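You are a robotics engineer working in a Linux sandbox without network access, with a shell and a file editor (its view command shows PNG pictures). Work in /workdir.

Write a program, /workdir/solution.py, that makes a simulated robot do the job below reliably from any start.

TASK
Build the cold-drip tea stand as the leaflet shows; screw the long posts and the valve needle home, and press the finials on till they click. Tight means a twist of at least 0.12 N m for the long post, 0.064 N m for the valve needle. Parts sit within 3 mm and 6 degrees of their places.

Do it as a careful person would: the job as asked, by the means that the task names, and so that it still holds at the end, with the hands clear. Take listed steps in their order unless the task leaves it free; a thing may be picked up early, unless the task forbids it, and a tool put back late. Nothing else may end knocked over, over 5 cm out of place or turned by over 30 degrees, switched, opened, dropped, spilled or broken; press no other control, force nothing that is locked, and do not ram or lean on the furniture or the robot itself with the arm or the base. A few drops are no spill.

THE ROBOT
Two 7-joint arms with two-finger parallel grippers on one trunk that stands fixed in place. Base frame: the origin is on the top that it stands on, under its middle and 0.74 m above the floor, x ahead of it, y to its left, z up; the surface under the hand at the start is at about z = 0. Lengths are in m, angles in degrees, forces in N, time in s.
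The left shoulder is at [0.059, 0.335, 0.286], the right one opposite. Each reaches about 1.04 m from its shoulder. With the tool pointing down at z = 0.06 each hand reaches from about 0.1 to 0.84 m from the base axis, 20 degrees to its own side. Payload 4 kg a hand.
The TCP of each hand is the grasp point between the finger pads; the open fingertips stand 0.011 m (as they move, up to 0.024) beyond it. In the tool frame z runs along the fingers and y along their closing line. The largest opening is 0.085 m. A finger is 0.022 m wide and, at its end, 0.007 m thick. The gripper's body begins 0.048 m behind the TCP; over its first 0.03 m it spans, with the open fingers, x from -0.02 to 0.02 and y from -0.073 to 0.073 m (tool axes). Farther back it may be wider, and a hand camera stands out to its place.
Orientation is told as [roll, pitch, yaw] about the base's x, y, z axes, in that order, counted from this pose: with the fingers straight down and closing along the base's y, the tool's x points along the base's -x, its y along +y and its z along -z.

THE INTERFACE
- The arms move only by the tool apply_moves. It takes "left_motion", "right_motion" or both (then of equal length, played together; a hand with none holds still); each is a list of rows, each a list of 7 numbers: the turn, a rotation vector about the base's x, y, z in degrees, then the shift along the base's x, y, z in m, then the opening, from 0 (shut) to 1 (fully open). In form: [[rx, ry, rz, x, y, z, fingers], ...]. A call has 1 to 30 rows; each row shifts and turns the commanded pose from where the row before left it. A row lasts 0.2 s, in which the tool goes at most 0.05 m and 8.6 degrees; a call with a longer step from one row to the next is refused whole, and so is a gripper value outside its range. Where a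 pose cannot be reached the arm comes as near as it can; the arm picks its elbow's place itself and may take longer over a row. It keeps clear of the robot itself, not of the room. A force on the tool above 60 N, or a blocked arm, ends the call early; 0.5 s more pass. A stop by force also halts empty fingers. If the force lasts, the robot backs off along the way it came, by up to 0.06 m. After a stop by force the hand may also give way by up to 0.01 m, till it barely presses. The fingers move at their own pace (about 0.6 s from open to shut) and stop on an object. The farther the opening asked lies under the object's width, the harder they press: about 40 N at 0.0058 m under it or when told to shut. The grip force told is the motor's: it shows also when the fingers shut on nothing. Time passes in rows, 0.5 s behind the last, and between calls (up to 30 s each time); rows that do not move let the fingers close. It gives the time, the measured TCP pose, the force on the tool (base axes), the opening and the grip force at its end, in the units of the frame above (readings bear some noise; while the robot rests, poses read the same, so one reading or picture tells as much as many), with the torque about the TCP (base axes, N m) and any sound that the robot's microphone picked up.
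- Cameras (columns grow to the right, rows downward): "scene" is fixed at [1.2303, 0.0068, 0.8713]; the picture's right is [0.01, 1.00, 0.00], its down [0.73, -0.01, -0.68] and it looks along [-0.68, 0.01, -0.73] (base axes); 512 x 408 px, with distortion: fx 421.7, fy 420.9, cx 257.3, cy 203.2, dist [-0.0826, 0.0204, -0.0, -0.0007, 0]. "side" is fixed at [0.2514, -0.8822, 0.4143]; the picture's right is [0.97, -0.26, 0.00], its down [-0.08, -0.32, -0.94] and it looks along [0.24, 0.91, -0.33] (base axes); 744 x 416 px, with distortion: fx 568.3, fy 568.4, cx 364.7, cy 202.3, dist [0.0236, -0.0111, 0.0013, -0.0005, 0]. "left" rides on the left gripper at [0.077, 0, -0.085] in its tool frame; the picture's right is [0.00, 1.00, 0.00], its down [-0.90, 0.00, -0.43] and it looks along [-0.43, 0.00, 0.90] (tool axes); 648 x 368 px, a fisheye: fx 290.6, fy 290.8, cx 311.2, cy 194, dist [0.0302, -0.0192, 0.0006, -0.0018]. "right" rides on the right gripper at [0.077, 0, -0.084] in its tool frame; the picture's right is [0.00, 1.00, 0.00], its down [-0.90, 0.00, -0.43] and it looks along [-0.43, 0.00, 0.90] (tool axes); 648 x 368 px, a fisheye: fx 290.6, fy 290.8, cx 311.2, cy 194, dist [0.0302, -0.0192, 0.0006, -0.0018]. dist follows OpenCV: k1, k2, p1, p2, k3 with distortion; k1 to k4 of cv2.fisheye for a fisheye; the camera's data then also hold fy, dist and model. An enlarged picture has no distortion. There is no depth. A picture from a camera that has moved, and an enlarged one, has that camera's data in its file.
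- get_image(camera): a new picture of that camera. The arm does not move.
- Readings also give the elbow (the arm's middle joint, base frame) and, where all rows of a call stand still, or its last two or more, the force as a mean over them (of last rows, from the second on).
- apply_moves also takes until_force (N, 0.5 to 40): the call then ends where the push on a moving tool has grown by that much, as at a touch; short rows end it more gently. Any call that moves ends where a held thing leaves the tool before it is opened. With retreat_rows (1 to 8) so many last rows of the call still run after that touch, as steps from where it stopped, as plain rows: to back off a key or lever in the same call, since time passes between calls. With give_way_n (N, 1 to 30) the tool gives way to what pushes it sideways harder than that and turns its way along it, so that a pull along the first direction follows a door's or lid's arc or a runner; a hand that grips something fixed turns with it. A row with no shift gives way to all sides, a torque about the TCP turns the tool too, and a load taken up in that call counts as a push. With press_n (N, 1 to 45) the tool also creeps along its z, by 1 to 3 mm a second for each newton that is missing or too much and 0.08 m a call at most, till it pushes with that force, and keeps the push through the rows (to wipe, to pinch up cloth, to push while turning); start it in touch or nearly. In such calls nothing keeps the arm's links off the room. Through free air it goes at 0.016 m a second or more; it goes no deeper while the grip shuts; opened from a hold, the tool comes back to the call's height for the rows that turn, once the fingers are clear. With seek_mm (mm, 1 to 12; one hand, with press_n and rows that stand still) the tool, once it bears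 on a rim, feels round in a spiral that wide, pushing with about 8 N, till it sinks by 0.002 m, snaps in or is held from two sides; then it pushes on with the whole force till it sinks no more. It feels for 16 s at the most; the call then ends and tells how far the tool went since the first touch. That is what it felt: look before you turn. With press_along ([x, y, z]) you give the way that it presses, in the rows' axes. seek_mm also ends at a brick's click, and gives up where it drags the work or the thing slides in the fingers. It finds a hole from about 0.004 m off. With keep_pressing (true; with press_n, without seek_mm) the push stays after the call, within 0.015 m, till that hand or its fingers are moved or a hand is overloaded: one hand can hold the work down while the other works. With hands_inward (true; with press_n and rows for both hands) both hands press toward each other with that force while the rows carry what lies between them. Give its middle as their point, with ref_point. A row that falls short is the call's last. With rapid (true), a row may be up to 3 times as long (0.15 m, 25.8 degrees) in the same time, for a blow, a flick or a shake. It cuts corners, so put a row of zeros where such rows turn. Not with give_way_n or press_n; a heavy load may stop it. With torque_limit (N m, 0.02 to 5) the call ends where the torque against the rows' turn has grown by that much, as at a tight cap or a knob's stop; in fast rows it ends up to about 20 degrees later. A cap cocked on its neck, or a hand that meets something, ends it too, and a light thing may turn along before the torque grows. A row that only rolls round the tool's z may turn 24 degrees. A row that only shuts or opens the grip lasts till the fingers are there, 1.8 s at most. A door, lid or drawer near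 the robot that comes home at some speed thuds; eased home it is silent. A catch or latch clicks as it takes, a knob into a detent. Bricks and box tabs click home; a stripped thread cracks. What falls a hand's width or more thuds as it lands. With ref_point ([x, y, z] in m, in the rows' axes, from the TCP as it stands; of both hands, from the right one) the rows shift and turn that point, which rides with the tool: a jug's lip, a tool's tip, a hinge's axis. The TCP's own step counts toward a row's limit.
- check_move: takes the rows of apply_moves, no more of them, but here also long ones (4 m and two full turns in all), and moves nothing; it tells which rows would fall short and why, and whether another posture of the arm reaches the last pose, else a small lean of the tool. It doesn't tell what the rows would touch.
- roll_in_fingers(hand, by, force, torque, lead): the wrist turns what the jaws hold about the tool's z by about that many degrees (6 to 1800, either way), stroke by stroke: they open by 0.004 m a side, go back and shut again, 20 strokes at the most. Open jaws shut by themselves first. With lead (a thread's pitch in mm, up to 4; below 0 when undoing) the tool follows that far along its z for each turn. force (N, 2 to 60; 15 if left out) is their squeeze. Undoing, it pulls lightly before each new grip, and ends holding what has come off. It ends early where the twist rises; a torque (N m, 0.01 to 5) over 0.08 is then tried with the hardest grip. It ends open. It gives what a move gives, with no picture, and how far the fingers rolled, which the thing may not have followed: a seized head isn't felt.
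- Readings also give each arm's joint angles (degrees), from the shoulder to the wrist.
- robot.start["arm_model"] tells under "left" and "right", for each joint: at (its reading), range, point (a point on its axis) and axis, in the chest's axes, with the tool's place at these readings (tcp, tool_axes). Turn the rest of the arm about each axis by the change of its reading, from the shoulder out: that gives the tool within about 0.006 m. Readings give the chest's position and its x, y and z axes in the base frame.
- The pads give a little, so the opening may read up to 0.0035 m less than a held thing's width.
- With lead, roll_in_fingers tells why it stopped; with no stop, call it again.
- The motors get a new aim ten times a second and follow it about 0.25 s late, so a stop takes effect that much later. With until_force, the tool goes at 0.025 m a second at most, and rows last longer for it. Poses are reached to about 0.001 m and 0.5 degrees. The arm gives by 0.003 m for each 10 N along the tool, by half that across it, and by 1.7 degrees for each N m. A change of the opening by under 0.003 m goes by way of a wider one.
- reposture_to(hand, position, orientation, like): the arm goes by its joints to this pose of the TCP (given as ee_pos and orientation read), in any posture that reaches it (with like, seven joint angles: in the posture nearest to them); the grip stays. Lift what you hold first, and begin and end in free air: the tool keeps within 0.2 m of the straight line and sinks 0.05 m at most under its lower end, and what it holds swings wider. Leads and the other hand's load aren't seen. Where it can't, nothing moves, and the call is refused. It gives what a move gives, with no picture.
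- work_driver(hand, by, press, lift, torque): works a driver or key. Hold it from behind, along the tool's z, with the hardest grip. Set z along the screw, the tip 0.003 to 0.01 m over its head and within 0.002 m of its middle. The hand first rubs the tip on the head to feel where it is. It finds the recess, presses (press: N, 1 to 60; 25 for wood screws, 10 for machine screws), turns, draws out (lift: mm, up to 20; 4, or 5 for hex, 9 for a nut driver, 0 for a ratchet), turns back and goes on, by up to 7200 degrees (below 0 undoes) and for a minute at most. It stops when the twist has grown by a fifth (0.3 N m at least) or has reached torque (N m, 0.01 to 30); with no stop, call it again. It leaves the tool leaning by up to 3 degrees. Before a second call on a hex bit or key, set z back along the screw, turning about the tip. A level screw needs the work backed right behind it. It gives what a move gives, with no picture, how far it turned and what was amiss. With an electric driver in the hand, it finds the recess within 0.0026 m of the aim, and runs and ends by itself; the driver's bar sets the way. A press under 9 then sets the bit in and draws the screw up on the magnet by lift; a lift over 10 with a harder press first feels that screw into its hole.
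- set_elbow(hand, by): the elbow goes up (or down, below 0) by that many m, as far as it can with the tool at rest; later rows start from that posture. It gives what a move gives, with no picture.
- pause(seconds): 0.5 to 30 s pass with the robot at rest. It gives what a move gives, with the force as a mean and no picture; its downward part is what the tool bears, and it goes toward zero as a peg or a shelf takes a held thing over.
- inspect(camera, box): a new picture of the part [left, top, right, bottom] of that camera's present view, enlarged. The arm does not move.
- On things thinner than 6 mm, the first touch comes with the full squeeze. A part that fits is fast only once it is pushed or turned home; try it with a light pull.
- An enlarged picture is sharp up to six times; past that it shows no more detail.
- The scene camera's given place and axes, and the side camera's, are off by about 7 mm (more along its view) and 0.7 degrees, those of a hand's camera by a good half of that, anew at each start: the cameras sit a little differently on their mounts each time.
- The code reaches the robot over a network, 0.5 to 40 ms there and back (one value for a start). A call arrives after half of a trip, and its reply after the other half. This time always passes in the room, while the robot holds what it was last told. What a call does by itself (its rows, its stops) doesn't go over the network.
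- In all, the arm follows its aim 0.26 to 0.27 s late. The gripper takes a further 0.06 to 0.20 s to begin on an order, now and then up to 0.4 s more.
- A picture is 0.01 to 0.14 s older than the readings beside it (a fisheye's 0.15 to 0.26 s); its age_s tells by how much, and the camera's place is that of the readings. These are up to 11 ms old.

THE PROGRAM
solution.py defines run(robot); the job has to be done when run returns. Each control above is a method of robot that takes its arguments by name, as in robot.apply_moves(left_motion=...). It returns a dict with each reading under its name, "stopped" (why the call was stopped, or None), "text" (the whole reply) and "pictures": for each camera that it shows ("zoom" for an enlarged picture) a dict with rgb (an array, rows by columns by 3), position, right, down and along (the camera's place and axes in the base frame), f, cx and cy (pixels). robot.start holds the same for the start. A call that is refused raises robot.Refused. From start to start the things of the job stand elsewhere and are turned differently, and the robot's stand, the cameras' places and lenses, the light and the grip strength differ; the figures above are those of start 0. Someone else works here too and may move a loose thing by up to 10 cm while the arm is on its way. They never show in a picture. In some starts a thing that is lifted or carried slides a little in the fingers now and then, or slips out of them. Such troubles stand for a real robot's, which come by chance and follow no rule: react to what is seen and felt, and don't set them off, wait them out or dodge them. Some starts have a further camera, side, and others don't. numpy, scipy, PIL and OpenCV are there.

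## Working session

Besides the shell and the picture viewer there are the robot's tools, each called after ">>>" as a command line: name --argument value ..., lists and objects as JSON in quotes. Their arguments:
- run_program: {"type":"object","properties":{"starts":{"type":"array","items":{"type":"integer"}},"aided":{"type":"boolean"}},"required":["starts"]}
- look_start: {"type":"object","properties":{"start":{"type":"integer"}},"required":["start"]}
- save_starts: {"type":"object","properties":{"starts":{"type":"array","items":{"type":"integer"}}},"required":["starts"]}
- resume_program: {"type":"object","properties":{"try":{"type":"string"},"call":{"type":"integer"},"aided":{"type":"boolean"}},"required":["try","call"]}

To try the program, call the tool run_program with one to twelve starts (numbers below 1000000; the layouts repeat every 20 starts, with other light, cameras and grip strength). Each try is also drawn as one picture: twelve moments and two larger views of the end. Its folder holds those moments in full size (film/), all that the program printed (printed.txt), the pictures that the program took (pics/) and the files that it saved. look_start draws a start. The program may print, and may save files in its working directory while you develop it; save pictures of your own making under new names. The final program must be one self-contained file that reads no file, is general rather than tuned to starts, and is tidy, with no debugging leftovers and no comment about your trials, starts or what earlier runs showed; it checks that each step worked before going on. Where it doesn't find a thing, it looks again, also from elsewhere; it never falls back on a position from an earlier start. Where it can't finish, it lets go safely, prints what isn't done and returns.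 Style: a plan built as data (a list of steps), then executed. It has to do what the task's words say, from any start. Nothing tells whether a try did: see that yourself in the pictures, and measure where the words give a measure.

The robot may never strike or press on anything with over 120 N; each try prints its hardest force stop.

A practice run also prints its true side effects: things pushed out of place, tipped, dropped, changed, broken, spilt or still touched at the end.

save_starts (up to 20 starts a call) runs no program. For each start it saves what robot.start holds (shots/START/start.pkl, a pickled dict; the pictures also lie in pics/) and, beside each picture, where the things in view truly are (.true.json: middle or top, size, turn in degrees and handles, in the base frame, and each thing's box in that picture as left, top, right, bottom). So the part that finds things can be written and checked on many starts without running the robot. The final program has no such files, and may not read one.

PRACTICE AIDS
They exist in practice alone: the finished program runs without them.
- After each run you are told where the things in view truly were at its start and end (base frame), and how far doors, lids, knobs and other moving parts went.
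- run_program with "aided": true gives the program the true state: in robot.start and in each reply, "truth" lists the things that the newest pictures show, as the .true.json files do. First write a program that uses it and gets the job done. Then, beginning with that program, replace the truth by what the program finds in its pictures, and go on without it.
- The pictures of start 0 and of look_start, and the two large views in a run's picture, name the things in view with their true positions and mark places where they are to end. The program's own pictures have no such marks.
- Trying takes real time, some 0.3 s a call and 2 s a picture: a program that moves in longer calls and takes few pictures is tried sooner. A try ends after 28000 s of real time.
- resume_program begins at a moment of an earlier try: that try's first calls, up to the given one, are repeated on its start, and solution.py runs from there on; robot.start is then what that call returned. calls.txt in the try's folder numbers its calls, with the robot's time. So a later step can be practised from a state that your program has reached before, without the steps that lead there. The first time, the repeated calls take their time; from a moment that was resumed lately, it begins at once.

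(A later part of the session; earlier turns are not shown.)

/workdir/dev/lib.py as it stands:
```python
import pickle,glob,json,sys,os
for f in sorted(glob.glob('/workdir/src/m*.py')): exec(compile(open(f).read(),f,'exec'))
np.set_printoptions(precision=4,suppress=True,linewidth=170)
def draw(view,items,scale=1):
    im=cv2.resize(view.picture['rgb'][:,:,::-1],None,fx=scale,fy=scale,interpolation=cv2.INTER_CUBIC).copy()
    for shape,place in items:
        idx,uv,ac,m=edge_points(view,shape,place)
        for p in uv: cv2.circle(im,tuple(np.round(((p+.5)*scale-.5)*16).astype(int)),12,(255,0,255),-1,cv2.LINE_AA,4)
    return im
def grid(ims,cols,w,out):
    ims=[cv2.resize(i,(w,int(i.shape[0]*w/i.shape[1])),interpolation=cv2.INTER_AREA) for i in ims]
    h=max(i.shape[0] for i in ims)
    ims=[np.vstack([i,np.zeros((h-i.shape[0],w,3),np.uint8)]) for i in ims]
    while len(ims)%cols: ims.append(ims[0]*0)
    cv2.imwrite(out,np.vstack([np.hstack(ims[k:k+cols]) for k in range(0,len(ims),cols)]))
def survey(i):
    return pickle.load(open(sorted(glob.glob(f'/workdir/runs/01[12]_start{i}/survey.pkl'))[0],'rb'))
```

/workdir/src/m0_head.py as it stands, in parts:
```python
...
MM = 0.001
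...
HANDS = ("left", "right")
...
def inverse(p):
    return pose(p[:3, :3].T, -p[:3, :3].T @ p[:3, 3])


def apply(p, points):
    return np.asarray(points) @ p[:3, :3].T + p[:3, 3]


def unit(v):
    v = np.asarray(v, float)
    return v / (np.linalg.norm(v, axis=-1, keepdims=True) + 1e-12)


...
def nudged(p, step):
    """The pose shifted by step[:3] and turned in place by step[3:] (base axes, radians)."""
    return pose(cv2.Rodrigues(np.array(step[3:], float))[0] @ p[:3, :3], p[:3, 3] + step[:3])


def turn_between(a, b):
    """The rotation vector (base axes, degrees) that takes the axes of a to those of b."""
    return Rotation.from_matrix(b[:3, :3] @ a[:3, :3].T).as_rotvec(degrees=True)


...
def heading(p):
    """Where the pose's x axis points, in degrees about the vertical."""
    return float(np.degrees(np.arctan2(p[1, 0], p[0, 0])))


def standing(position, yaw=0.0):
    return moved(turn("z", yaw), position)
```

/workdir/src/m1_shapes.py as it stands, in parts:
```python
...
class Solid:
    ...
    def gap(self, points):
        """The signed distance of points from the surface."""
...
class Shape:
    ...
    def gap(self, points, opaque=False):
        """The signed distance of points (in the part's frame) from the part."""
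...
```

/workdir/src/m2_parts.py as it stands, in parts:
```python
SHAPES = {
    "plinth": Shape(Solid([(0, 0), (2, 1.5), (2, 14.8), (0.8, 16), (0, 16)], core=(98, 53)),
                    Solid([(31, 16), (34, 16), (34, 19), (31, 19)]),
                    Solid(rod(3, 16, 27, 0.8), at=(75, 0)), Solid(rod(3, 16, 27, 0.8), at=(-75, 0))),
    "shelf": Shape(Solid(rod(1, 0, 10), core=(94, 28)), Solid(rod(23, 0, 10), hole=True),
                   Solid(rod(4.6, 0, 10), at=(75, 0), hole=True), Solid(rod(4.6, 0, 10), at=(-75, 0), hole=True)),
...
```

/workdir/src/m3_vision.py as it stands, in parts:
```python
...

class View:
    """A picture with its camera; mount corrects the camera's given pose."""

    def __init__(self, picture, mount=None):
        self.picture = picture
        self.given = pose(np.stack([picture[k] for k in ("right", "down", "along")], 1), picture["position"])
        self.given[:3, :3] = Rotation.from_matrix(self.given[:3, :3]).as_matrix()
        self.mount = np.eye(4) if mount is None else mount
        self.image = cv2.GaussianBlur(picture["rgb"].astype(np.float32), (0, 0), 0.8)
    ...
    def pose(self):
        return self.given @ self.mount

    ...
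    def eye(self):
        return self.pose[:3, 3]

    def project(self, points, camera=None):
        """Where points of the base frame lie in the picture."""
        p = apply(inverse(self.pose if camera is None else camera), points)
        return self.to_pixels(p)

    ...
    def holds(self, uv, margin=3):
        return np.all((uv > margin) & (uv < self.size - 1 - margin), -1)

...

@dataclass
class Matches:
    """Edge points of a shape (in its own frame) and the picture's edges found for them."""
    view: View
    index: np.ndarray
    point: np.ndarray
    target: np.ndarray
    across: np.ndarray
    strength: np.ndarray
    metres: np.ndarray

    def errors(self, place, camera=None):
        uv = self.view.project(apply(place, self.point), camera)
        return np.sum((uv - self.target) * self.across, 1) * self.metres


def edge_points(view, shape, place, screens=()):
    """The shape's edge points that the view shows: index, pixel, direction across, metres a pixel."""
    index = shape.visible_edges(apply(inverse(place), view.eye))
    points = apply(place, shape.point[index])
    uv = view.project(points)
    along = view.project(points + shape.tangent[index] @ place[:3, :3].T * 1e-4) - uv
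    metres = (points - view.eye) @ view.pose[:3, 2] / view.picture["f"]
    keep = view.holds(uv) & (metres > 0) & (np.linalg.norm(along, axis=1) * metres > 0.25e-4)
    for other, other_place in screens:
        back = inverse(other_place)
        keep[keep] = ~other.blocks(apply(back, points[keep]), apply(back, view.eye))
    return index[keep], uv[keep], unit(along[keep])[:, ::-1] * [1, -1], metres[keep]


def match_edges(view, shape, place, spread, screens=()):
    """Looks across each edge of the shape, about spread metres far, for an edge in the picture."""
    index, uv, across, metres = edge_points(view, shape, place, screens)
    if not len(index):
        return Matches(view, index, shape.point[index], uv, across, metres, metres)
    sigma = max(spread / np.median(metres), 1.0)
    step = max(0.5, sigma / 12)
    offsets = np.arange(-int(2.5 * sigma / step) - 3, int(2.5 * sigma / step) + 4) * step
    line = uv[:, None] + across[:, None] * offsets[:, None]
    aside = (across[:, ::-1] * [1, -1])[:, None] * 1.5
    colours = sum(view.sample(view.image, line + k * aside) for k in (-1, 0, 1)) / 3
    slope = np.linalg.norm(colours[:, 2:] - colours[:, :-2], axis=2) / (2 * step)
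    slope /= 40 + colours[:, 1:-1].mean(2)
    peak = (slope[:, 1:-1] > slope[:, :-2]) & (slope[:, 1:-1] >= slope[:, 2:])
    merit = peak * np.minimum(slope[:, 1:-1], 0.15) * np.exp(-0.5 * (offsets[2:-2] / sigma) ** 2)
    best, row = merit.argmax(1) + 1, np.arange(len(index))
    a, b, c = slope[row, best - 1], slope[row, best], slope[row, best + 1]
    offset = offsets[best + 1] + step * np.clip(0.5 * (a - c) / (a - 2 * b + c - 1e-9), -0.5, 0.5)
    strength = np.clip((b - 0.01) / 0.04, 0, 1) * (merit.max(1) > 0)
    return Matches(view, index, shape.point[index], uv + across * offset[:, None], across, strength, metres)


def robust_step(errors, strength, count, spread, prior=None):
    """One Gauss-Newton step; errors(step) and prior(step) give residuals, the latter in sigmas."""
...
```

View /workdir/pics/a.png

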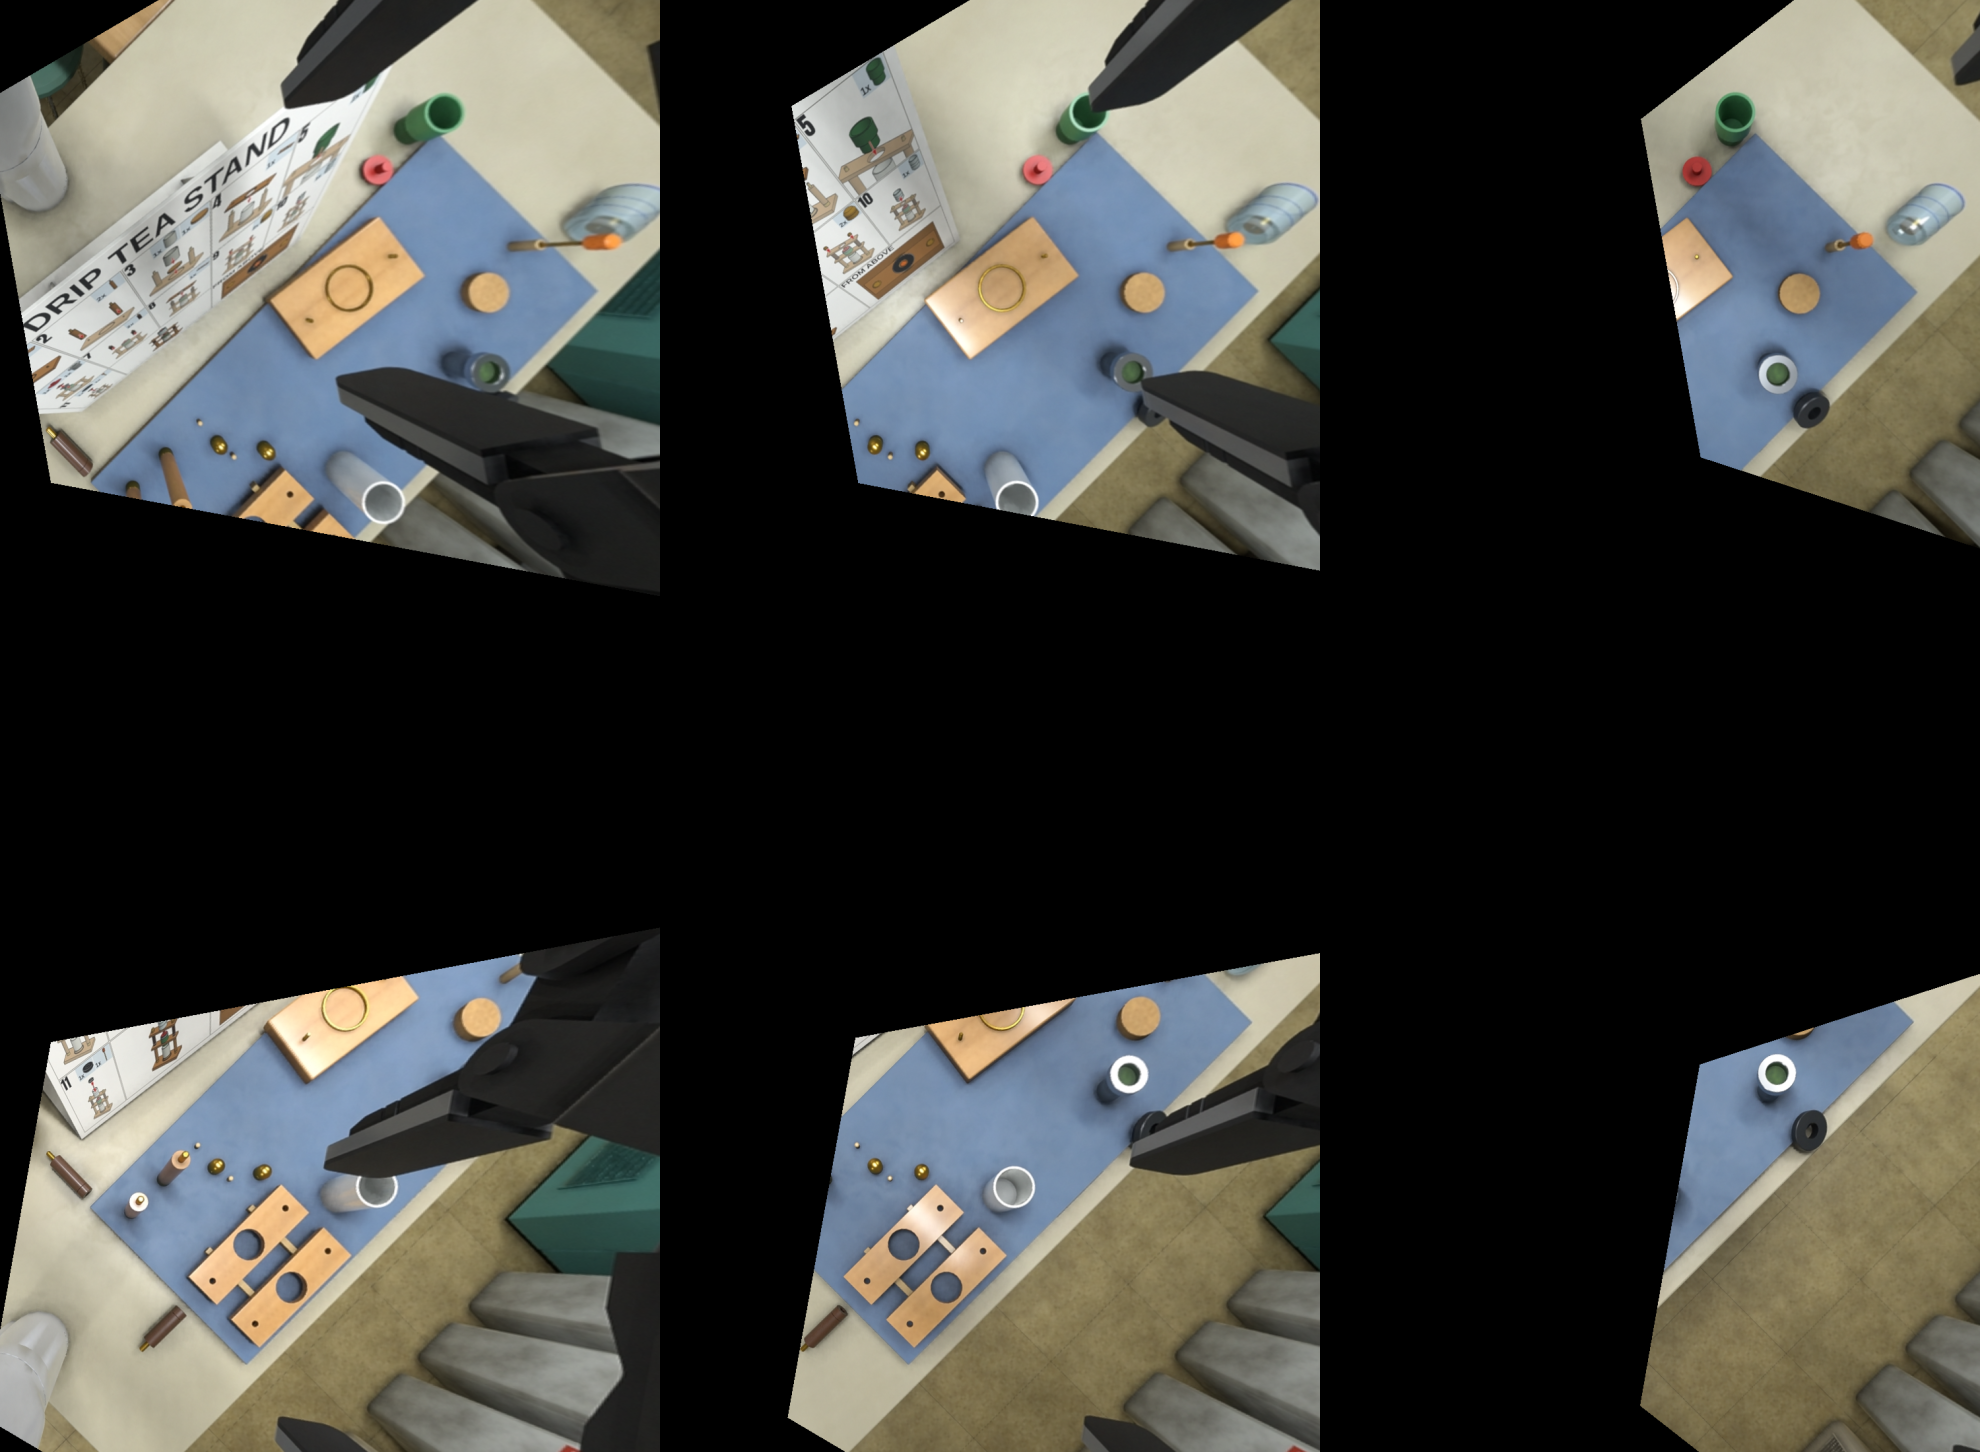

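```bash
cd /workdir && cat >> dev/lib.py <<'E'
def ray(v,uv):
    c=v.picture; d=np.array([(uv[0]-c['cx'])/c['f'],(uv[1]-c['cy'])/c['f'],1]); return v.eye,unit(v.pose[:3,:3]@d)
def tri(obs):
    A=np.zeros((3,3));b=np.zeros(3)
    for v,uv in obs:
        o,d=ray(v,uv); M=np.eye(3)-np.outer(d,d); A+=M; b+=M@o
    return np.linalg.solve(A,b)
def onplane(v,uv,z):
    o,d=ray(v,uv); return o+d*(z-o[2])/d[2]
NAMES={'stand plinth':'plinth','cork coaster':'coaster','white beaker':'beaker','stand shelf':'shelf','short post':'short post','green dripper':'dripper','leaf strainer':'strainer','red spreader':'spreader','water tank':'tank','tank lid':'lid','long post':'long post','brass finial':'finial'}
def truth(i):
    out={}
    for f in glob.glob(f'/workdir/shots/{i}/pics/*.true.json'):
        for t in json.load(open(f))['things']: out[(t['name'],tuple(t['centre']))]=dict(t,kind=NAMES[t['name']])
    return list(out.values())
E
cat > dev/t2.py <<'E'
exec(open('/workdir/dev/lib.py').read())
st=pickle.load(open('shots/0/start.pkl','rb')); a,b=View(st['pictures']['scene']),View(st['pictures']['side'])
print(tri([(a,(284,67)),(b,(110,96))]),tri([(a,(418,122)),(b,(272,71))]),onplane(a,(369,213),0),onplane(a,(247,161),0))
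V=[View(z) for z in survey(1)['views']]
un=lambda x,y:(647-y,x)
print('L1 bottom-left',onplane(V[0],un(232,457),0),onplane(V[1],un(217,767-648),0),'bottom-right',onplane(V[2],un(967-648,208),0),onplane(V[4],un(1337-1296,105),0))
print('base corners',onplane(V[0],un(100,329),0.003),onplane(V[0],un(378,139),0.003))
print('topleft ray',[onplane(V[0],un(58,415),z) for z in (.26,.27,.28)])
print('mat',onplane(V[0],un(87,625),.01),onplane(V[1],un(141,918-648),.01),onplane(V[1],un(371,1072-648),.01),onplane(V[3],un(852-648,1141-648),.01),onplane(V[4],un(1509-1296,138),.01),onplane(V[4],un(1648-1296,373),.01))
# colour samples
import collections
C=collections.defaultdict(list)
for i in range(20):
    V=[View(z) for z in survey(i)['views'][:6]]
    for v in V:
        im=v.image; lg=np.log(im+8); ch=np.stack([lg[...,0]-lg[...,1],lg[...,2]-lg[...,1]],-1)
        m=(ch[...,1]>0.15)&(ch[...,0]<-0.1)
        mat=np.median(lg[m],0); C['mat'].append((i,mat))
for i in range(20):
    M=np.array([m for k,m in C['mat'] if k==i]); print(i,' '.join('%.2f,%.2f,%.2f'%(m[0]-m[1],m[2]-m[1],m[1]) for m in M))
E
python3 dev/t2.py
```

```text
[0.1019 0.0935 0.2647] [0.3871 0.4034 0.2686] [0.451  0.3229 0.    ] [ 0.2297 -0.0176  0.    ]
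L1 bottom-left [0.254 0.039 0.   ] [0.2484 0.0367 0.    ] bottom-right [0.527  0.3566 0.    ] [0.5218 0.3582 0.    ]
base corners [0.1013 0.166  0.003 ] [0.3773 0.4799 0.003 ]
topleft ray [array([0.131 , 0.1388, 0.26  ]), array([0.1329, 0.1412, 0.27  ]), array([0.1348, 0.1435, 0.28  ])]
mat [ 0.1409 -0.1223  0.01  ] [ 0.1424 -0.128   0.01  ] [ 0.3794 -0.3659  0.01  ] [ 0.3812 -0.364   0.01  ] [0.662 0.395 0.01 ] [0.8999 0.1602 0.01  ]
0 -0.17,0.20,4.94 -0.13,0.22,4.98 -0.17,0.20,5.00 -0.13,0.22,4.86 -0.16,0.20,4.99 -0.14,0.22,4.95
1 -0.21,0.22,4.93 -0.17,0.18,4.85 -0.21,0.22,4.93 -0.17,0.18,4.73 -0.20,0.21,4.87 -0.17,0.18,4.79
2 -0.19,0.24,4.87 -0.18,0.23,4.83 -0.19,0.24,4.93 -0.18,0.23,4.86 -0.18,0.24,4.93 -0.18,0.23,4.80
3 -0.13,0.20,4.67 -0.16,0.20,4.96 -0.12,0.20,4.58 -0.16,0.20,4.95 -0.12,0.19,4.69 -0.17,0.20,4.99
4 -0.16,0.17,4.89 nan,nan,nan -0.16,0.17,4.92 -0.38,0.32,4.15 -0.15,0.17,4.85 -0.46,0.39,4.28
5 -0.12,0.15,4.82 -0.15,0.16,4.99 -0.12,0.15,4.78 -0.14,0.16,4.99 -0.23,0.36,4.55 -0.14,0.16,4.87
6 -0.19,0.20,4.97 -0.16,0.17,5.07 -0.19,0.20,5.00 -0.16,0.17,4.97 -0.18,0.20,4.90 -0.16,0.17,5.00
7 -0.23,0.23,4.96 -0.16,0.17,4.93 -0.23,0.22,4.92 -0.16,0.17,4.96 -0.22,0.22,4.94 -0.16,0.17,4.99
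8 -0.18,0.19,4.90 -0.16,0.18,4.90 -0.17,0.19,4.86 -0.16,0.17,4.89 -0.16,0.19,4.86 -0.15,0.17,4.85
9 -0.16,0.19,5.01 -0.13,0.16,4.86 -0.16,0.19,4.99 -0.13,0.16,4.89 -0.15,0.19,4.94 -0.13,0.16,4.84
10 -0.23,0.25,4.96 -0.12,0.17,4.84 -0.23,0.26,4.94 -0.11,0.18,4.83 -0.23,0.25,4.99 -0.12,0.18,4.87
11 -0.13,0.18,4.76 -0.13,0.17,4.78 -0.13,0.18,4.77 -0.13,0.17,4.82 -0.12,0.17,4.71 -0.13,0.17,4.74
12 -0.17,0.23,4.86 -0.18,0.20,4.86 -0.16,0.23,4.83 -0.18,0.20,4.80 -0.16,0.22,4.83 -0.18,0.19,4.86
13 -0.25,0.24,4.77 -0.15,0.19,4.98 -0.25,0.24,4.84 -0.15,0.19,4.88 -0.24,0.24,4.95 -0.15,0.19,4.85
14 -0.18,0.17,4.89 -0.11,0.15,4.86 -0.18,0.17,4.81 -0.11,0.16,4.80 -0.17,0.16,4.84 -0.12,0.15,4.81
15 -0.14,0.18,4.96 nan,nan,nan -0.13,0.17,4.94 nan,nan,nan -0.13,0.17,4.91 -0.41,0.43,4.36
16 -0.16,0.18,4.88 -0.12,0.18,5.00 -0.16,0.18,4.74 -0.12,0.18,4.99 -0.15,0.18,4.82 -0.12,0.18,5.03
17 -0.14,0.17,4.90 -0.14,0.17,4.99 -0.14,0.16,4.89 -0.14,0.18,5.06 -0.13,0.17,4.81 -0.14,0.18,5.02
18 -0.18,0.23,5.01 -0.16,0.21,4.97 -0.18,0.23,4.95 -0.16,0.22,4.88 -0.17,0.23,4.93 -0.16,0.21,4.96
19 -0.22,0.23,5.00 -0.21,0.22,5.10 -0.21,0.23,5.01 -0.21,0.22,5.23 -0.21,0.22,5.04 -0.21,0.22,5.14
numpy/_core/fromnumeric.py:3860: RuntimeWarning: Mean of empty slice.
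  return _methods._mean(a, axis=axis, dtype=dtype,
numpy/_core/_methods.py:136: RuntimeWarning: invalid value encountered in divide
  ret = um.true_divide(
```

```bash
cd /workdir
cat > src/m2b_hand.py <<'E'
# ---------------------------------------------------------------- the hand

DOWN = pose(np.diag([-1.0, 1.0, -1.0]))
WIDEST = 0.085
PAD_LENGTH, PAD_HALF_WIDTH = 0.037, 0.011


def fingertip(width):
    """How far the fingertips stand beyond the TCP at this opening."""
    return np.sqrt(0.05715 ** 2 - (width / 2 - 0.005) ** 2) - 0.0321


def hand_blocks(width):
    """Convex blocks (corner lists, tool frame) that make up the hand: two fingers first, then the rest."""
    y, tip, shut = width / 2 / MM, fingertip(width) / MM, 1 - width / WIDEST

    def prism(low, high, outline, side=1):
        return np.array([(x, side * b, c) for x in (low, high) for b, c in outline]) * MM

    def box(low, high, half, top, bottom):
        return prism(low, high, [(-half, top), (half, top), (half, bottom), (-half, bottom)])

    finger = [(y, tip), (y + 7, tip), (y + 14, tip - 30), (y, tip - 38)]
    knuckle = [(y, tip - 38), (y + 14, tip - 30), (y + 32, tip - 47), (y + 32, tip - 56), (y + 2, tip - 50)]
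    link = [(y + 2, tip - 46), (y + 32, tip - 52), (70 - 7 * shut, -90 + 24 * shut), (30, -92), (8, -76)]
    wrist = [(39 * np.cos(a), 39 * np.sin(a), z) for a in np.arange(12) * np.pi / 6 for z in (-85, -200)]
    return [*(prism(-half, half, outline, side) for half, outline in ((11, finger), (14, knuckle), (19.5, link))
              for side in (-1, 1)),
            box(-22, 22, 20, -50, -90), box(-37, 37, 38, -70, -100), np.array(wrist) * MM,
            box(35, 90, 22, -83, -125), box(35, 82, 46, -122, -158), box(-59, -30, 16, -68, -112)]
E
cat > dev/t2.py <<'E'
exec(open('/workdir/dev/lib.py').read())
log=pickle.load(open('runs/010_start20/log.pkl','rb'))
ims=[]
for z in log:
    v=View(z); im=z['rgb'][:,:,::-1].copy()
    for B in hand_blocks(max(0,min(.085,z['width']['right'])))[:(None if z['hand']=='side' else 7)]:
        uv=v.project(apply(z['tool']['right'],B)); cv2.polylines(im,[cv2.convexHull(np.round(uv).astype(np.int32))],True,(255,0,255),1)
    ims.append(im)
grid(ims,4,480,'pics/a.png')
E
sed -i '/^DOWN = /d;/^WIDEST = /d' src/m5_arm.py; python3 dev/t2.py
```

```text
(no output)
```

View /workdir/pics/a.png

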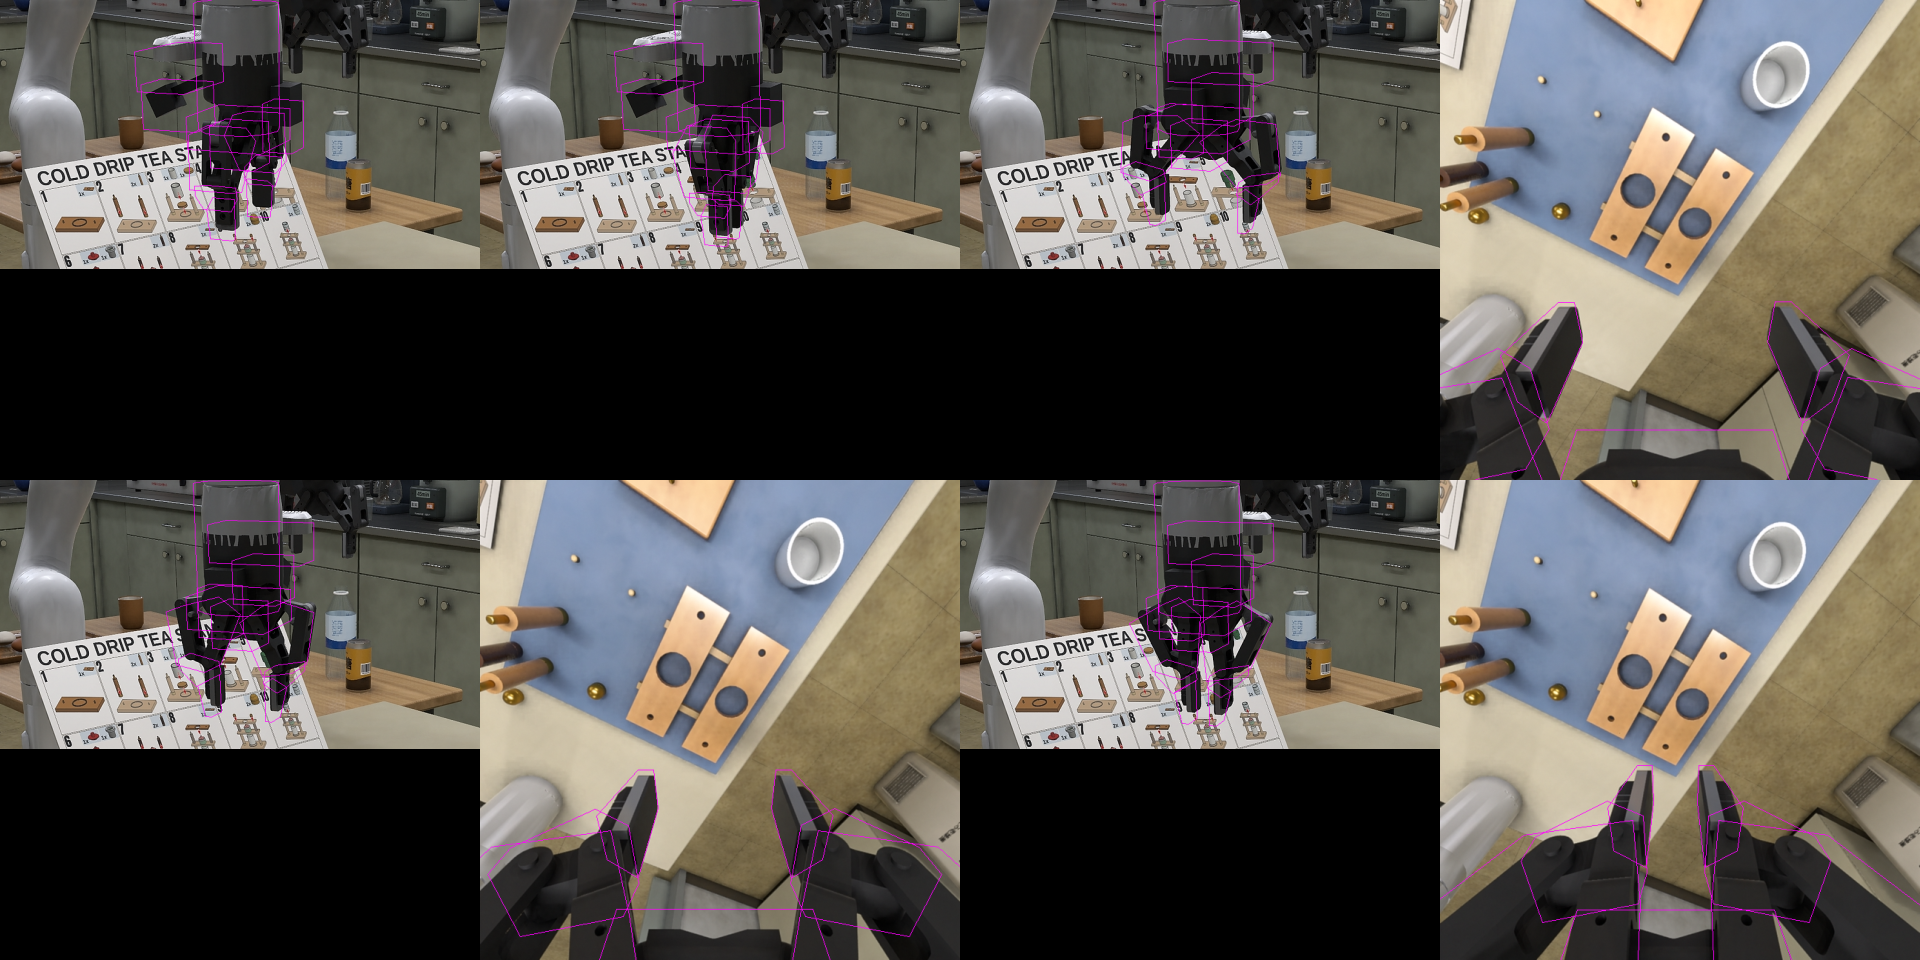

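```bash
cd /workdir && python3 - <<'E'
s=open('src/m3_vision.py').read()
a=s.index('class View:'); b=s.index('@dataclass\nclass Matches')
s=s[:a]+'''@dataclass
class Camera:
    """What is learnt about a hand's camera: how it sits on its mount, and how it sees the mat."""
    mount: np.ndarray = field(default_factory=lambda: np.eye(4))
    mat_colour: np.ndarray = None


class View:
    """An enlarged picture from a hand's camera, taken with the tool at this pose and opening."""

    def __init__(self, picture, camera, tool, width):
        self.camera, self.tool = camera, tool
        self.focal, self.centre = picture["f"], np.array([picture["cx"], picture["cy"]])
        axes = np.stack([picture[k] for k in ("right", "down", "along")], 1)
        self.given = pose(Rotation.from_matrix(axes).as_matrix(), picture["position"])
        self.image = cv2.GaussianBlur(picture["rgb"].astype(np.float32), (0, 0), 0.8)
        self.size = np.array(self.image.shape[1::-1])
        self.width = width
        self.mask_hand()

    @property
    def pose(self):
        return self.given @ self.camera.mount

    @property
    def eye(self):
        return self.pose[:3, 3]

    def mask_hand(self):
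        """Marks the pixels that show the room, rather than the picture's border or the hand."""
        self.clear = np.zeros(self.image.shape[:2], np.uint8)
        self.clear[3:-3, 3:-3] = 1
        for block in hand_blocks(self.width)[:7]:
            hull = cv2.convexHull(np.round(self.project(apply(self.tool, block))).astype(np.int32))
            cv2.fillConvexPoly(self.clear, hull, 0)
            cv2.polylines(self.clear, [hull], True, 0, int(self.focal / 50))

    def project(self, points, camera=None):
        """Where points of the base frame lie in the picture."""
        p = apply(inverse(self.pose if camera is None else camera), points)
        return p[..., :2] / np.maximum(p[..., 2:], 0.01) * self.focal + self.centre

    def read(self, image, uv):
        """The image's values at the pixels nearest to uv."""
        at = np.clip(uv + 0.5, 0, self.size - 1).astype(int)
        return image[at[..., 1], at[..., 0]]

    def shows(self, uv):
        return self.read(self.clear, uv) > 0

    def sample(self, uv):
        uv = uv.astype(np.float32)
        return cv2.remap(self.image, uv[..., 0], uv[..., 1], cv2.INTER_LINEAR, borderMode=cv2.BORDER_REPLICATE)


'''+s[b:]
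s=s.replace('view.picture["f"]','view.focal').replace('view.holds(uv)','view.shows(uv)').replace('view.sample(view.image, line','view.sample(line')
s+='''

def calibrate(camera, views, place):
    """Finds the camera's seat on its mount from views of the plinth; returns the plinth's pose and the fit."""
    scale = np.array([5 * MM] * 3 + [np.radians(0.5)] * 3)
    seat = np.zeros(6)

    def changed(step):
        return nudged(place, [step[6], step[7], 0, 0, 0, step[8]]), nudged(np.eye(4), seat + step[:6])

    for spread in (6, 5, 4, 3, 2, 1.5, 1, 0.7, 0.5, 0.4, 0.3):
        camera.mount = changed(np.zeros(9))[1]
        matches = [match_edges(view, SHAPES["plinth"], place, spread * MM) for view in views]
        strength = np.concatenate([m.strength for m in matches])

        def errors(step):
            plinth, mount = changed(step)
            return np.concatenate([m.errors(plinth, m.view.given @ mount) for m in matches])

        for _ in range(2):
            step = robust_step(errors, strength, 9, spread * MM, lambda step: (seat + step[:6]) / scale)
            place, seat = changed(step)[0], seat + step[:6]
    camera.mount = changed(np.zeros(9))[1]
    for view in views:
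        view.mask_hand()
    return place, float(np.mean(np.minimum(2 * strength, 1) * (np.abs(errors(np.zeros(9))) < 0.6 * MM)))
'''
open('src/m3_vision.py','w').write(s)
s=open('dev/lib.py').read()
s=s.replace("view.picture['rgb'][:,:,::-1]","view.image.astype(np.uint8)[:,:,::-1]").replace("c=v.picture; d=np.array([(uv[0]-c['cx'])/c['f'],(uv[1]-c['cy'])/c['f'],1])","d=np.r_[(np.array(uv)-v.centre)/v.focal,1]")
s+='''def views_of(i,cams=None):
    cams=cams or {h:Camera() for h in HANDS}; out=[]
    for z in survey(i)['views'][:12]:
        T=z['tool'][z['hand']] if isinstance(z['tool'],dict) else z['tool']
        v=View(z,cams[z['hand']],T,0.085); v.hand=z['hand']; v.tag=z['tag']; out.append(v)
    return cams,out
'''
open('dev/lib.py','w').write(s)
E
cat > dev/t2.py <<'E'
exec(open('/workdir/dev/lib.py').read())
import time
M={}
for i in range(20):
    cams,V=views_of(i); t=[t for t in truth(i) if t['kind']=='plinth'][0]; P=standing([*t['centre'][:2],.01],t['yaw']); line=f'{i}'
    for h in HANDS:
        t0=time.time()
        p,q=calibrate(cams[h],[v for v in V if v.hand==h],nudged(P,[.003,-.003,0,0,0,.02]))
        line+=f' | {np.round((p[:2,3]-P[:2,3])*1000,1)} {heading(p)-heading(P):.2f} q{q:.2f} m{np.round(cams[h].mount[:3,3]*1000,1)} {np.round(turn_between(np.eye(4),cams[h].mount),2)} {time.time()-t0:.1f}s'
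    print(line); M[i]={h:cams[h].mount for h in HANDS}
pickle.dump(M,open('dev/mounts.pkl','wb'))
E
export OMP_NUM_THREADS=1 OPENBLAS_NUM_THREADS=1; python3 dev/t2.py
```

```text
0 | [-0.1 -1.2] 0.03 q0.77 m[-1.6 -1.1 -2.9] [ 0.25  0.01 -0.42] 0.3s | [-0.2  0.2] 0.08 q0.69 m[ 2.9 -0.7  4.3] [-0.25  0.11 -0.61] 0.3s
1 | [1.7 0.3] 0.05 q0.76 m[ 1.9  1.6 -1.1] [-0.04  0.02  0.06] 0.3s | [ 1.  -0.1] 0.17 q0.72 m[ 0.4  2.7 -8.1] [ 0.08  0.42 -0.  ] 0.3s
2 | [ 1.  -0.3] -0.09 q0.75 m[ 2.3 -5.1 -2. ] [-0.28  0.49 -0.24] 0.3s | [0.2 0.3] -0.29 q0.80 m[-3.6 -1.5 -8.8] [ 0.    0.26 -0.41] 0.3s
3 | [-0.8  0.1] -0.24 q0.78 m[ 1.5 -1.3  2.8] [ 0.12 -0.54 -0.49] 0.3s | [-0.1  0.3] -0.44 q0.83 m[0.1 0.8 5.6] [-0.64 -0.02 -0.26] 0.3s
4 | [-0.7 -0.6] -0.21 q0.79 m[ 0.3  1.  -9.7] [-0.38 -0.12  0.06] 0.3s | [-0.3  0.4] -0.30 q0.75 m[-1.1  3.9 -1.2] [-0.47 -0.22  0.11] 0.3s
5 | [0.5 0.1] -0.09 q0.74 m[-1.7 -3.3  1.7] [-0.26 -0.14  0.15] 0.3s | [-0.3  0.4] 0.04 q0.73 m[-2.7  2.6 -1.5] [-0.13  0.41  0.05] 0.3s
6 | [ 0.2 -0.2] 0.55 q0.76 m[1.6 0.8 3.3] [ 0.04 -0.09  0.08] 0.3s | [ 0.5 -0.9] -0.01 q0.80 m[ 4.3  0.7 -2.9] [-0.2  -0.1   0.19] 0.3s
7 | [ 1.9 -3.2] 0.04 q0.43 m[-0.9  2.1 -6.9] [ 0.41 -0.32 -0.25] 0.3s | [-0.1 -0. ] 0.12 q0.71 m[-2.9  0.4 -5.8] [ 0.1  -0.05 -0.04] 0.3s
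8 | [-0.3  0.2] 0.10 q0.83 m[-2.8 -4.8 -4.8] [-0.66 -0.2  -0.07] 0.3s | [-0.4  0.3] 0.30 q0.80 m[  1.6   1.  -10.9] [-0.41 -0.48 -0.13] 0.3s
9 | [ 0.8 -1.4] 0.02 q0.77 m[-3.9  0.7 -4.8] [-0.32  0.22  0.04] 0.3s | [ 0.5 -0.6] 0.11 q0.76 m[ 8.8 -2.4 -2.7] [-0.   -0.1   0.01] 0.3s
10 | [ 0.3 -2.2] -0.27 q0.77 m[-1.8  0.8  2.4] [ 0.33  0.6  -0.07] 0.3s | [-0.3 -0.9] 0.11 q0.73 m[ 2.9  0.2 -2.5] [-0.53 -0.22  0.12] 0.3s
11 | [ 0.  -1.3] -0.07 q0.71 m[ 0.  -1.8 -7.2] [-0.15 -0.09  0.  ] 0.3s | [-0.5 -0.2] 0.15 q0.69 m[-3.8  1.8  2.8] [-0.5   0.11  0.18] 0.3s
12 | [0.3 0. ] 0.02 q0.78 m[-0.1 -5.1 -0.2] [-0.45  0.31  0.2 ] 0.3s | [ 0.2 -0.6] 0.10 q0.78 m[4.4 2.4 0.4] [ 0.03 -0.22 -0.17] 0.3s
13 | [1.2 0.7] 0.17 q0.78 m[-3.  -5.2  4.5] [-0.27  0.21  0.23] 0.3s | [0.7 0. ] 0.03 q0.68 m[ 3.8 -2.3  4.5] [-0.44 -0.39  0.27] 0.3s
14 | [ 1.4 -0.5] 0.17 q0.76 m[-0.2  2.3  3.8] [ 0.05 -0.25  0.43] 0.3s | [0.6 0. ] 0.13 q0.72 m[-2.   1.   4.1] [-0.06  0.42  0.3 ] 0.3s
15 | [0.7 0.2] 0.08 q0.78 m[-2.1 -3.4  0.1] [0.19 0.01 0.1 ] 0.3s | [ 0.1 -0.1] 0.14 q0.72 m[ -4.2  -2.3 -11.6] [0.28 0.16 0.01] 0.3s
16 | [0.8 0. ] -0.52 q0.71 m[-3.4 -6.2 -7.7] [-0.55 -0.16 -0.15] 0.3s | [-0.1  0.2] -0.34 q0.71 m[ 2.2 -0.7 -1.9] [-0.19  0.21 -0.2 ] 0.3s
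17 | [ 0.7 -0.4] 0.04 q0.75 m[-4.5  2.7 -1.7] [-0.08 -0.07 -0.17] 0.3s | [-0.1  0.1] -0.13 q0.75 m[ 4.7  1.3 -5.4] [-0.14  0.14  0.23] 0.3s
18 | [ 0.4 -1.3] 0.07 q0.82 m[-2.2 -5.5 -2. ] [-0.16 -0.9   0.11] 0.3s | [-0.1 -0.1] 0.25 q0.66 m[ -3.9   1.5 -10.3] [-0.34 -0.03  0.08] 0.3s
19 | [0.6 1.3] 0.04 q0.78 m[-0.  -1.2 -8.1] [-0.47  0.12 -0.05] 0.3s | [0.5 0.6] 0.17 q0.77 m[  0.4  -2.2 -12.1] [-0.12  0.15 -0.01] 0.3s
```

```bash
cd /workdir && cat >> dev/lib.py <<'E'
def calibrated(i):
    M=pickle.load(open('/workdir/dev/mounts.pkl','rb'))[i]
    return views_of(i,{h:Camera(M[h]) for h in HANDS})
E
cat > dev/t2.py <<'E'
exec(open('/workdir/dev/lib.py').read())
import collections
C=collections.defaultdict(list); rng=np.random.default_rng(0); crops=collections.defaultdict(list)
def feats(rgb):
    lg=np.log(rgb+8); return np.stack([lg[...,0]-lg[...,1],lg[...,2]-lg[...,1],lg.mean(-1)],-1)
for i in range(20):
    cams,V=calibrated(i); tr=truth(i); pl=[t for t in tr if t['kind']=='plinth'][0]
    for h in HANDS:
        vs=[v for v in V if v.hand==h]
        F=np.concatenate([feats(v.image[::4,::4])[v.clear[::4,::4]>0] for v in vs[:2]])
        d=F[:,1]-F[:,0]; m=(d>0.15)&(F[:,2]>4.3); mat=np.median(F[m],0)
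        C['mat'].append(F[m][rng.integers(m.sum(),size=200)]-mat)
        for v in vs[:3]:
            f=feats(v.image)-mat
            P=np.c_[rng.uniform(.1,.3,100),rng.uniform(-.42,-.36,100),np.zeros(100)] if h=='right' else np.c_[rng.uniform(.6,.7,100),rng.uniform(.5,.55,100),np.zeros(100)]
            uv=v.project(P); C['table'].append(v.read(f,uv)[v.shows(uv)])
            for t in tr:
                if t['tilt']>3: continue
                sh=SHAPES[t['kind']]; T=standing(np.array(t['centre'])-sh.middle,t['yaw'])
                pts=rng.uniform(-1,1,(3000,3))*[sh.radius,sh.radius,sh.height/2]+sh.middle; pts=pts[sh.gap(pts)<-.001][:60]
                if t['kind']=='plinth' or len(pts)<5: pts=pts[:20]
                uv=v.project(apply(T,pts*[.85,.85,1]))
                if v.shows(uv).all():
                    C[t['kind']].append(v.read(f,uv))
                    c=v.project(np.array(t['centre'])); r=sh.reach*1.3*v.focal/((np.array(t['centre'])-v.eye)@v.pose[:3,2])
                    crops[t['kind']].append(cv2.resize(cv2.getRectSubPix(v.image,(int(2*r),int(2*r)),tuple(map(float,c))),(76,76)).astype(np.uint8)[:,:,::-1])
ims=[]
for k,l in C.items():
    F=np.concatenate(l); print(k,len(F),*[np.round(np.percentile(F[:,j],[5,25,50,75,95]),2) for j in range(3)])
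cv2.imwrite('pics/a.png',np.vstack([np.hstack([l[j] for j in np.linspace(0,len(l)-1,25).astype(int)]) for k,l in crops.items()]))
E
export OMP_NUM_THREADS=1 OPENBLAS_NUM_THREADS=1; python3 dev/t2.py
```

```text
mat 8000 [-0.02 -0.01 -0.    0.01  0.04] [-0.06 -0.01 -0.    0.01  0.02] [-0.31 -0.07 -0.    0.05  0.11]
table 7495 [0.17 0.18 0.19 0.2  0.2 ] [-0.34 -0.32 -0.32 -0.31 -0.3 ] [0.1  0.21 0.32 0.38 0.44]
coaster 3540 [0.35 0.36 0.36 0.37 0.38] [-0.59 -0.57 -0.56 -0.55 -0.53] [-0.01  0.11  0.15  0.19  0.24]
beaker 3660 [0.1  0.12 0.13 0.15 0.17] [-0.23 -0.2  -0.18 -0.16 -0.13] [-0.31 -0.07  0.08  0.2   0.52]
short post 5040 [0.13 0.23 0.3  0.36 0.48] [-0.72 -0.35 -0.21 -0.12 -0.03] [-1.18 -0.98 -0.77 -0.49  0.1 ]
dripper 3060 [-0.52 -0.4  -0.34 -0.25 -0.05] [-0.69 -0.59 -0.53 -0.48 -0.34] [-1.33 -0.93 -0.64 -0.46 -0.05]
tank 2940 [0.01 0.04 0.06 0.1  0.33] [-0.79 -0.21 -0.15 -0.11 -0.06] [-0.42 -0.22 -0.12 -0.02  0.25]
lid 2580 [0.03 0.12 0.13 0.14 0.16] [-0.24 -0.16 -0.15 -0.14 -0.04] [-1.73 -0.84 -0.65 -0.37 -0.1 ]
long post 3240 [0.18 0.27 0.33 0.41 0.45] [-0.73 -0.51 -0.32 -0.23 -0.19] [-0.64 -0.49 -0.35  0.05  0.54]
plinth 1140 [0.23 0.33 0.36 0.38 0.4 ] [-0.64 -0.53 -0.49 -0.44 -0.33] [0.03 0.23 0.28 0.34 0.48]
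strainer 3240 [-0.08 -0.01  0.1   0.14  0.18] [-0.56 -0.34 -0.2  -0.15 -0.  ] [-0.77 -0.46 -0.23  0.36  0.63]
spreader 3060 [0.66 0.87 1.06 1.25 1.54] [-0.32 -0.26 -0.23 -0.2  -0.18] [-1.1  -0.6  -0.27 -0.05  0.17]
shelf 4920 [0.22 0.35 0.37 0.39 0.41] [-0.6  -0.56 -0.51 -0.43 -0.26] [-0.45  0.1   0.18  0.26  0.44]
finial 6000 [0.21 0.3  0.36 0.4  0.43] [-1.35 -1.19 -1.02 -0.8  -0.5 ] [-0.94 -0.78 -0.56 -0.11  0.39]
```

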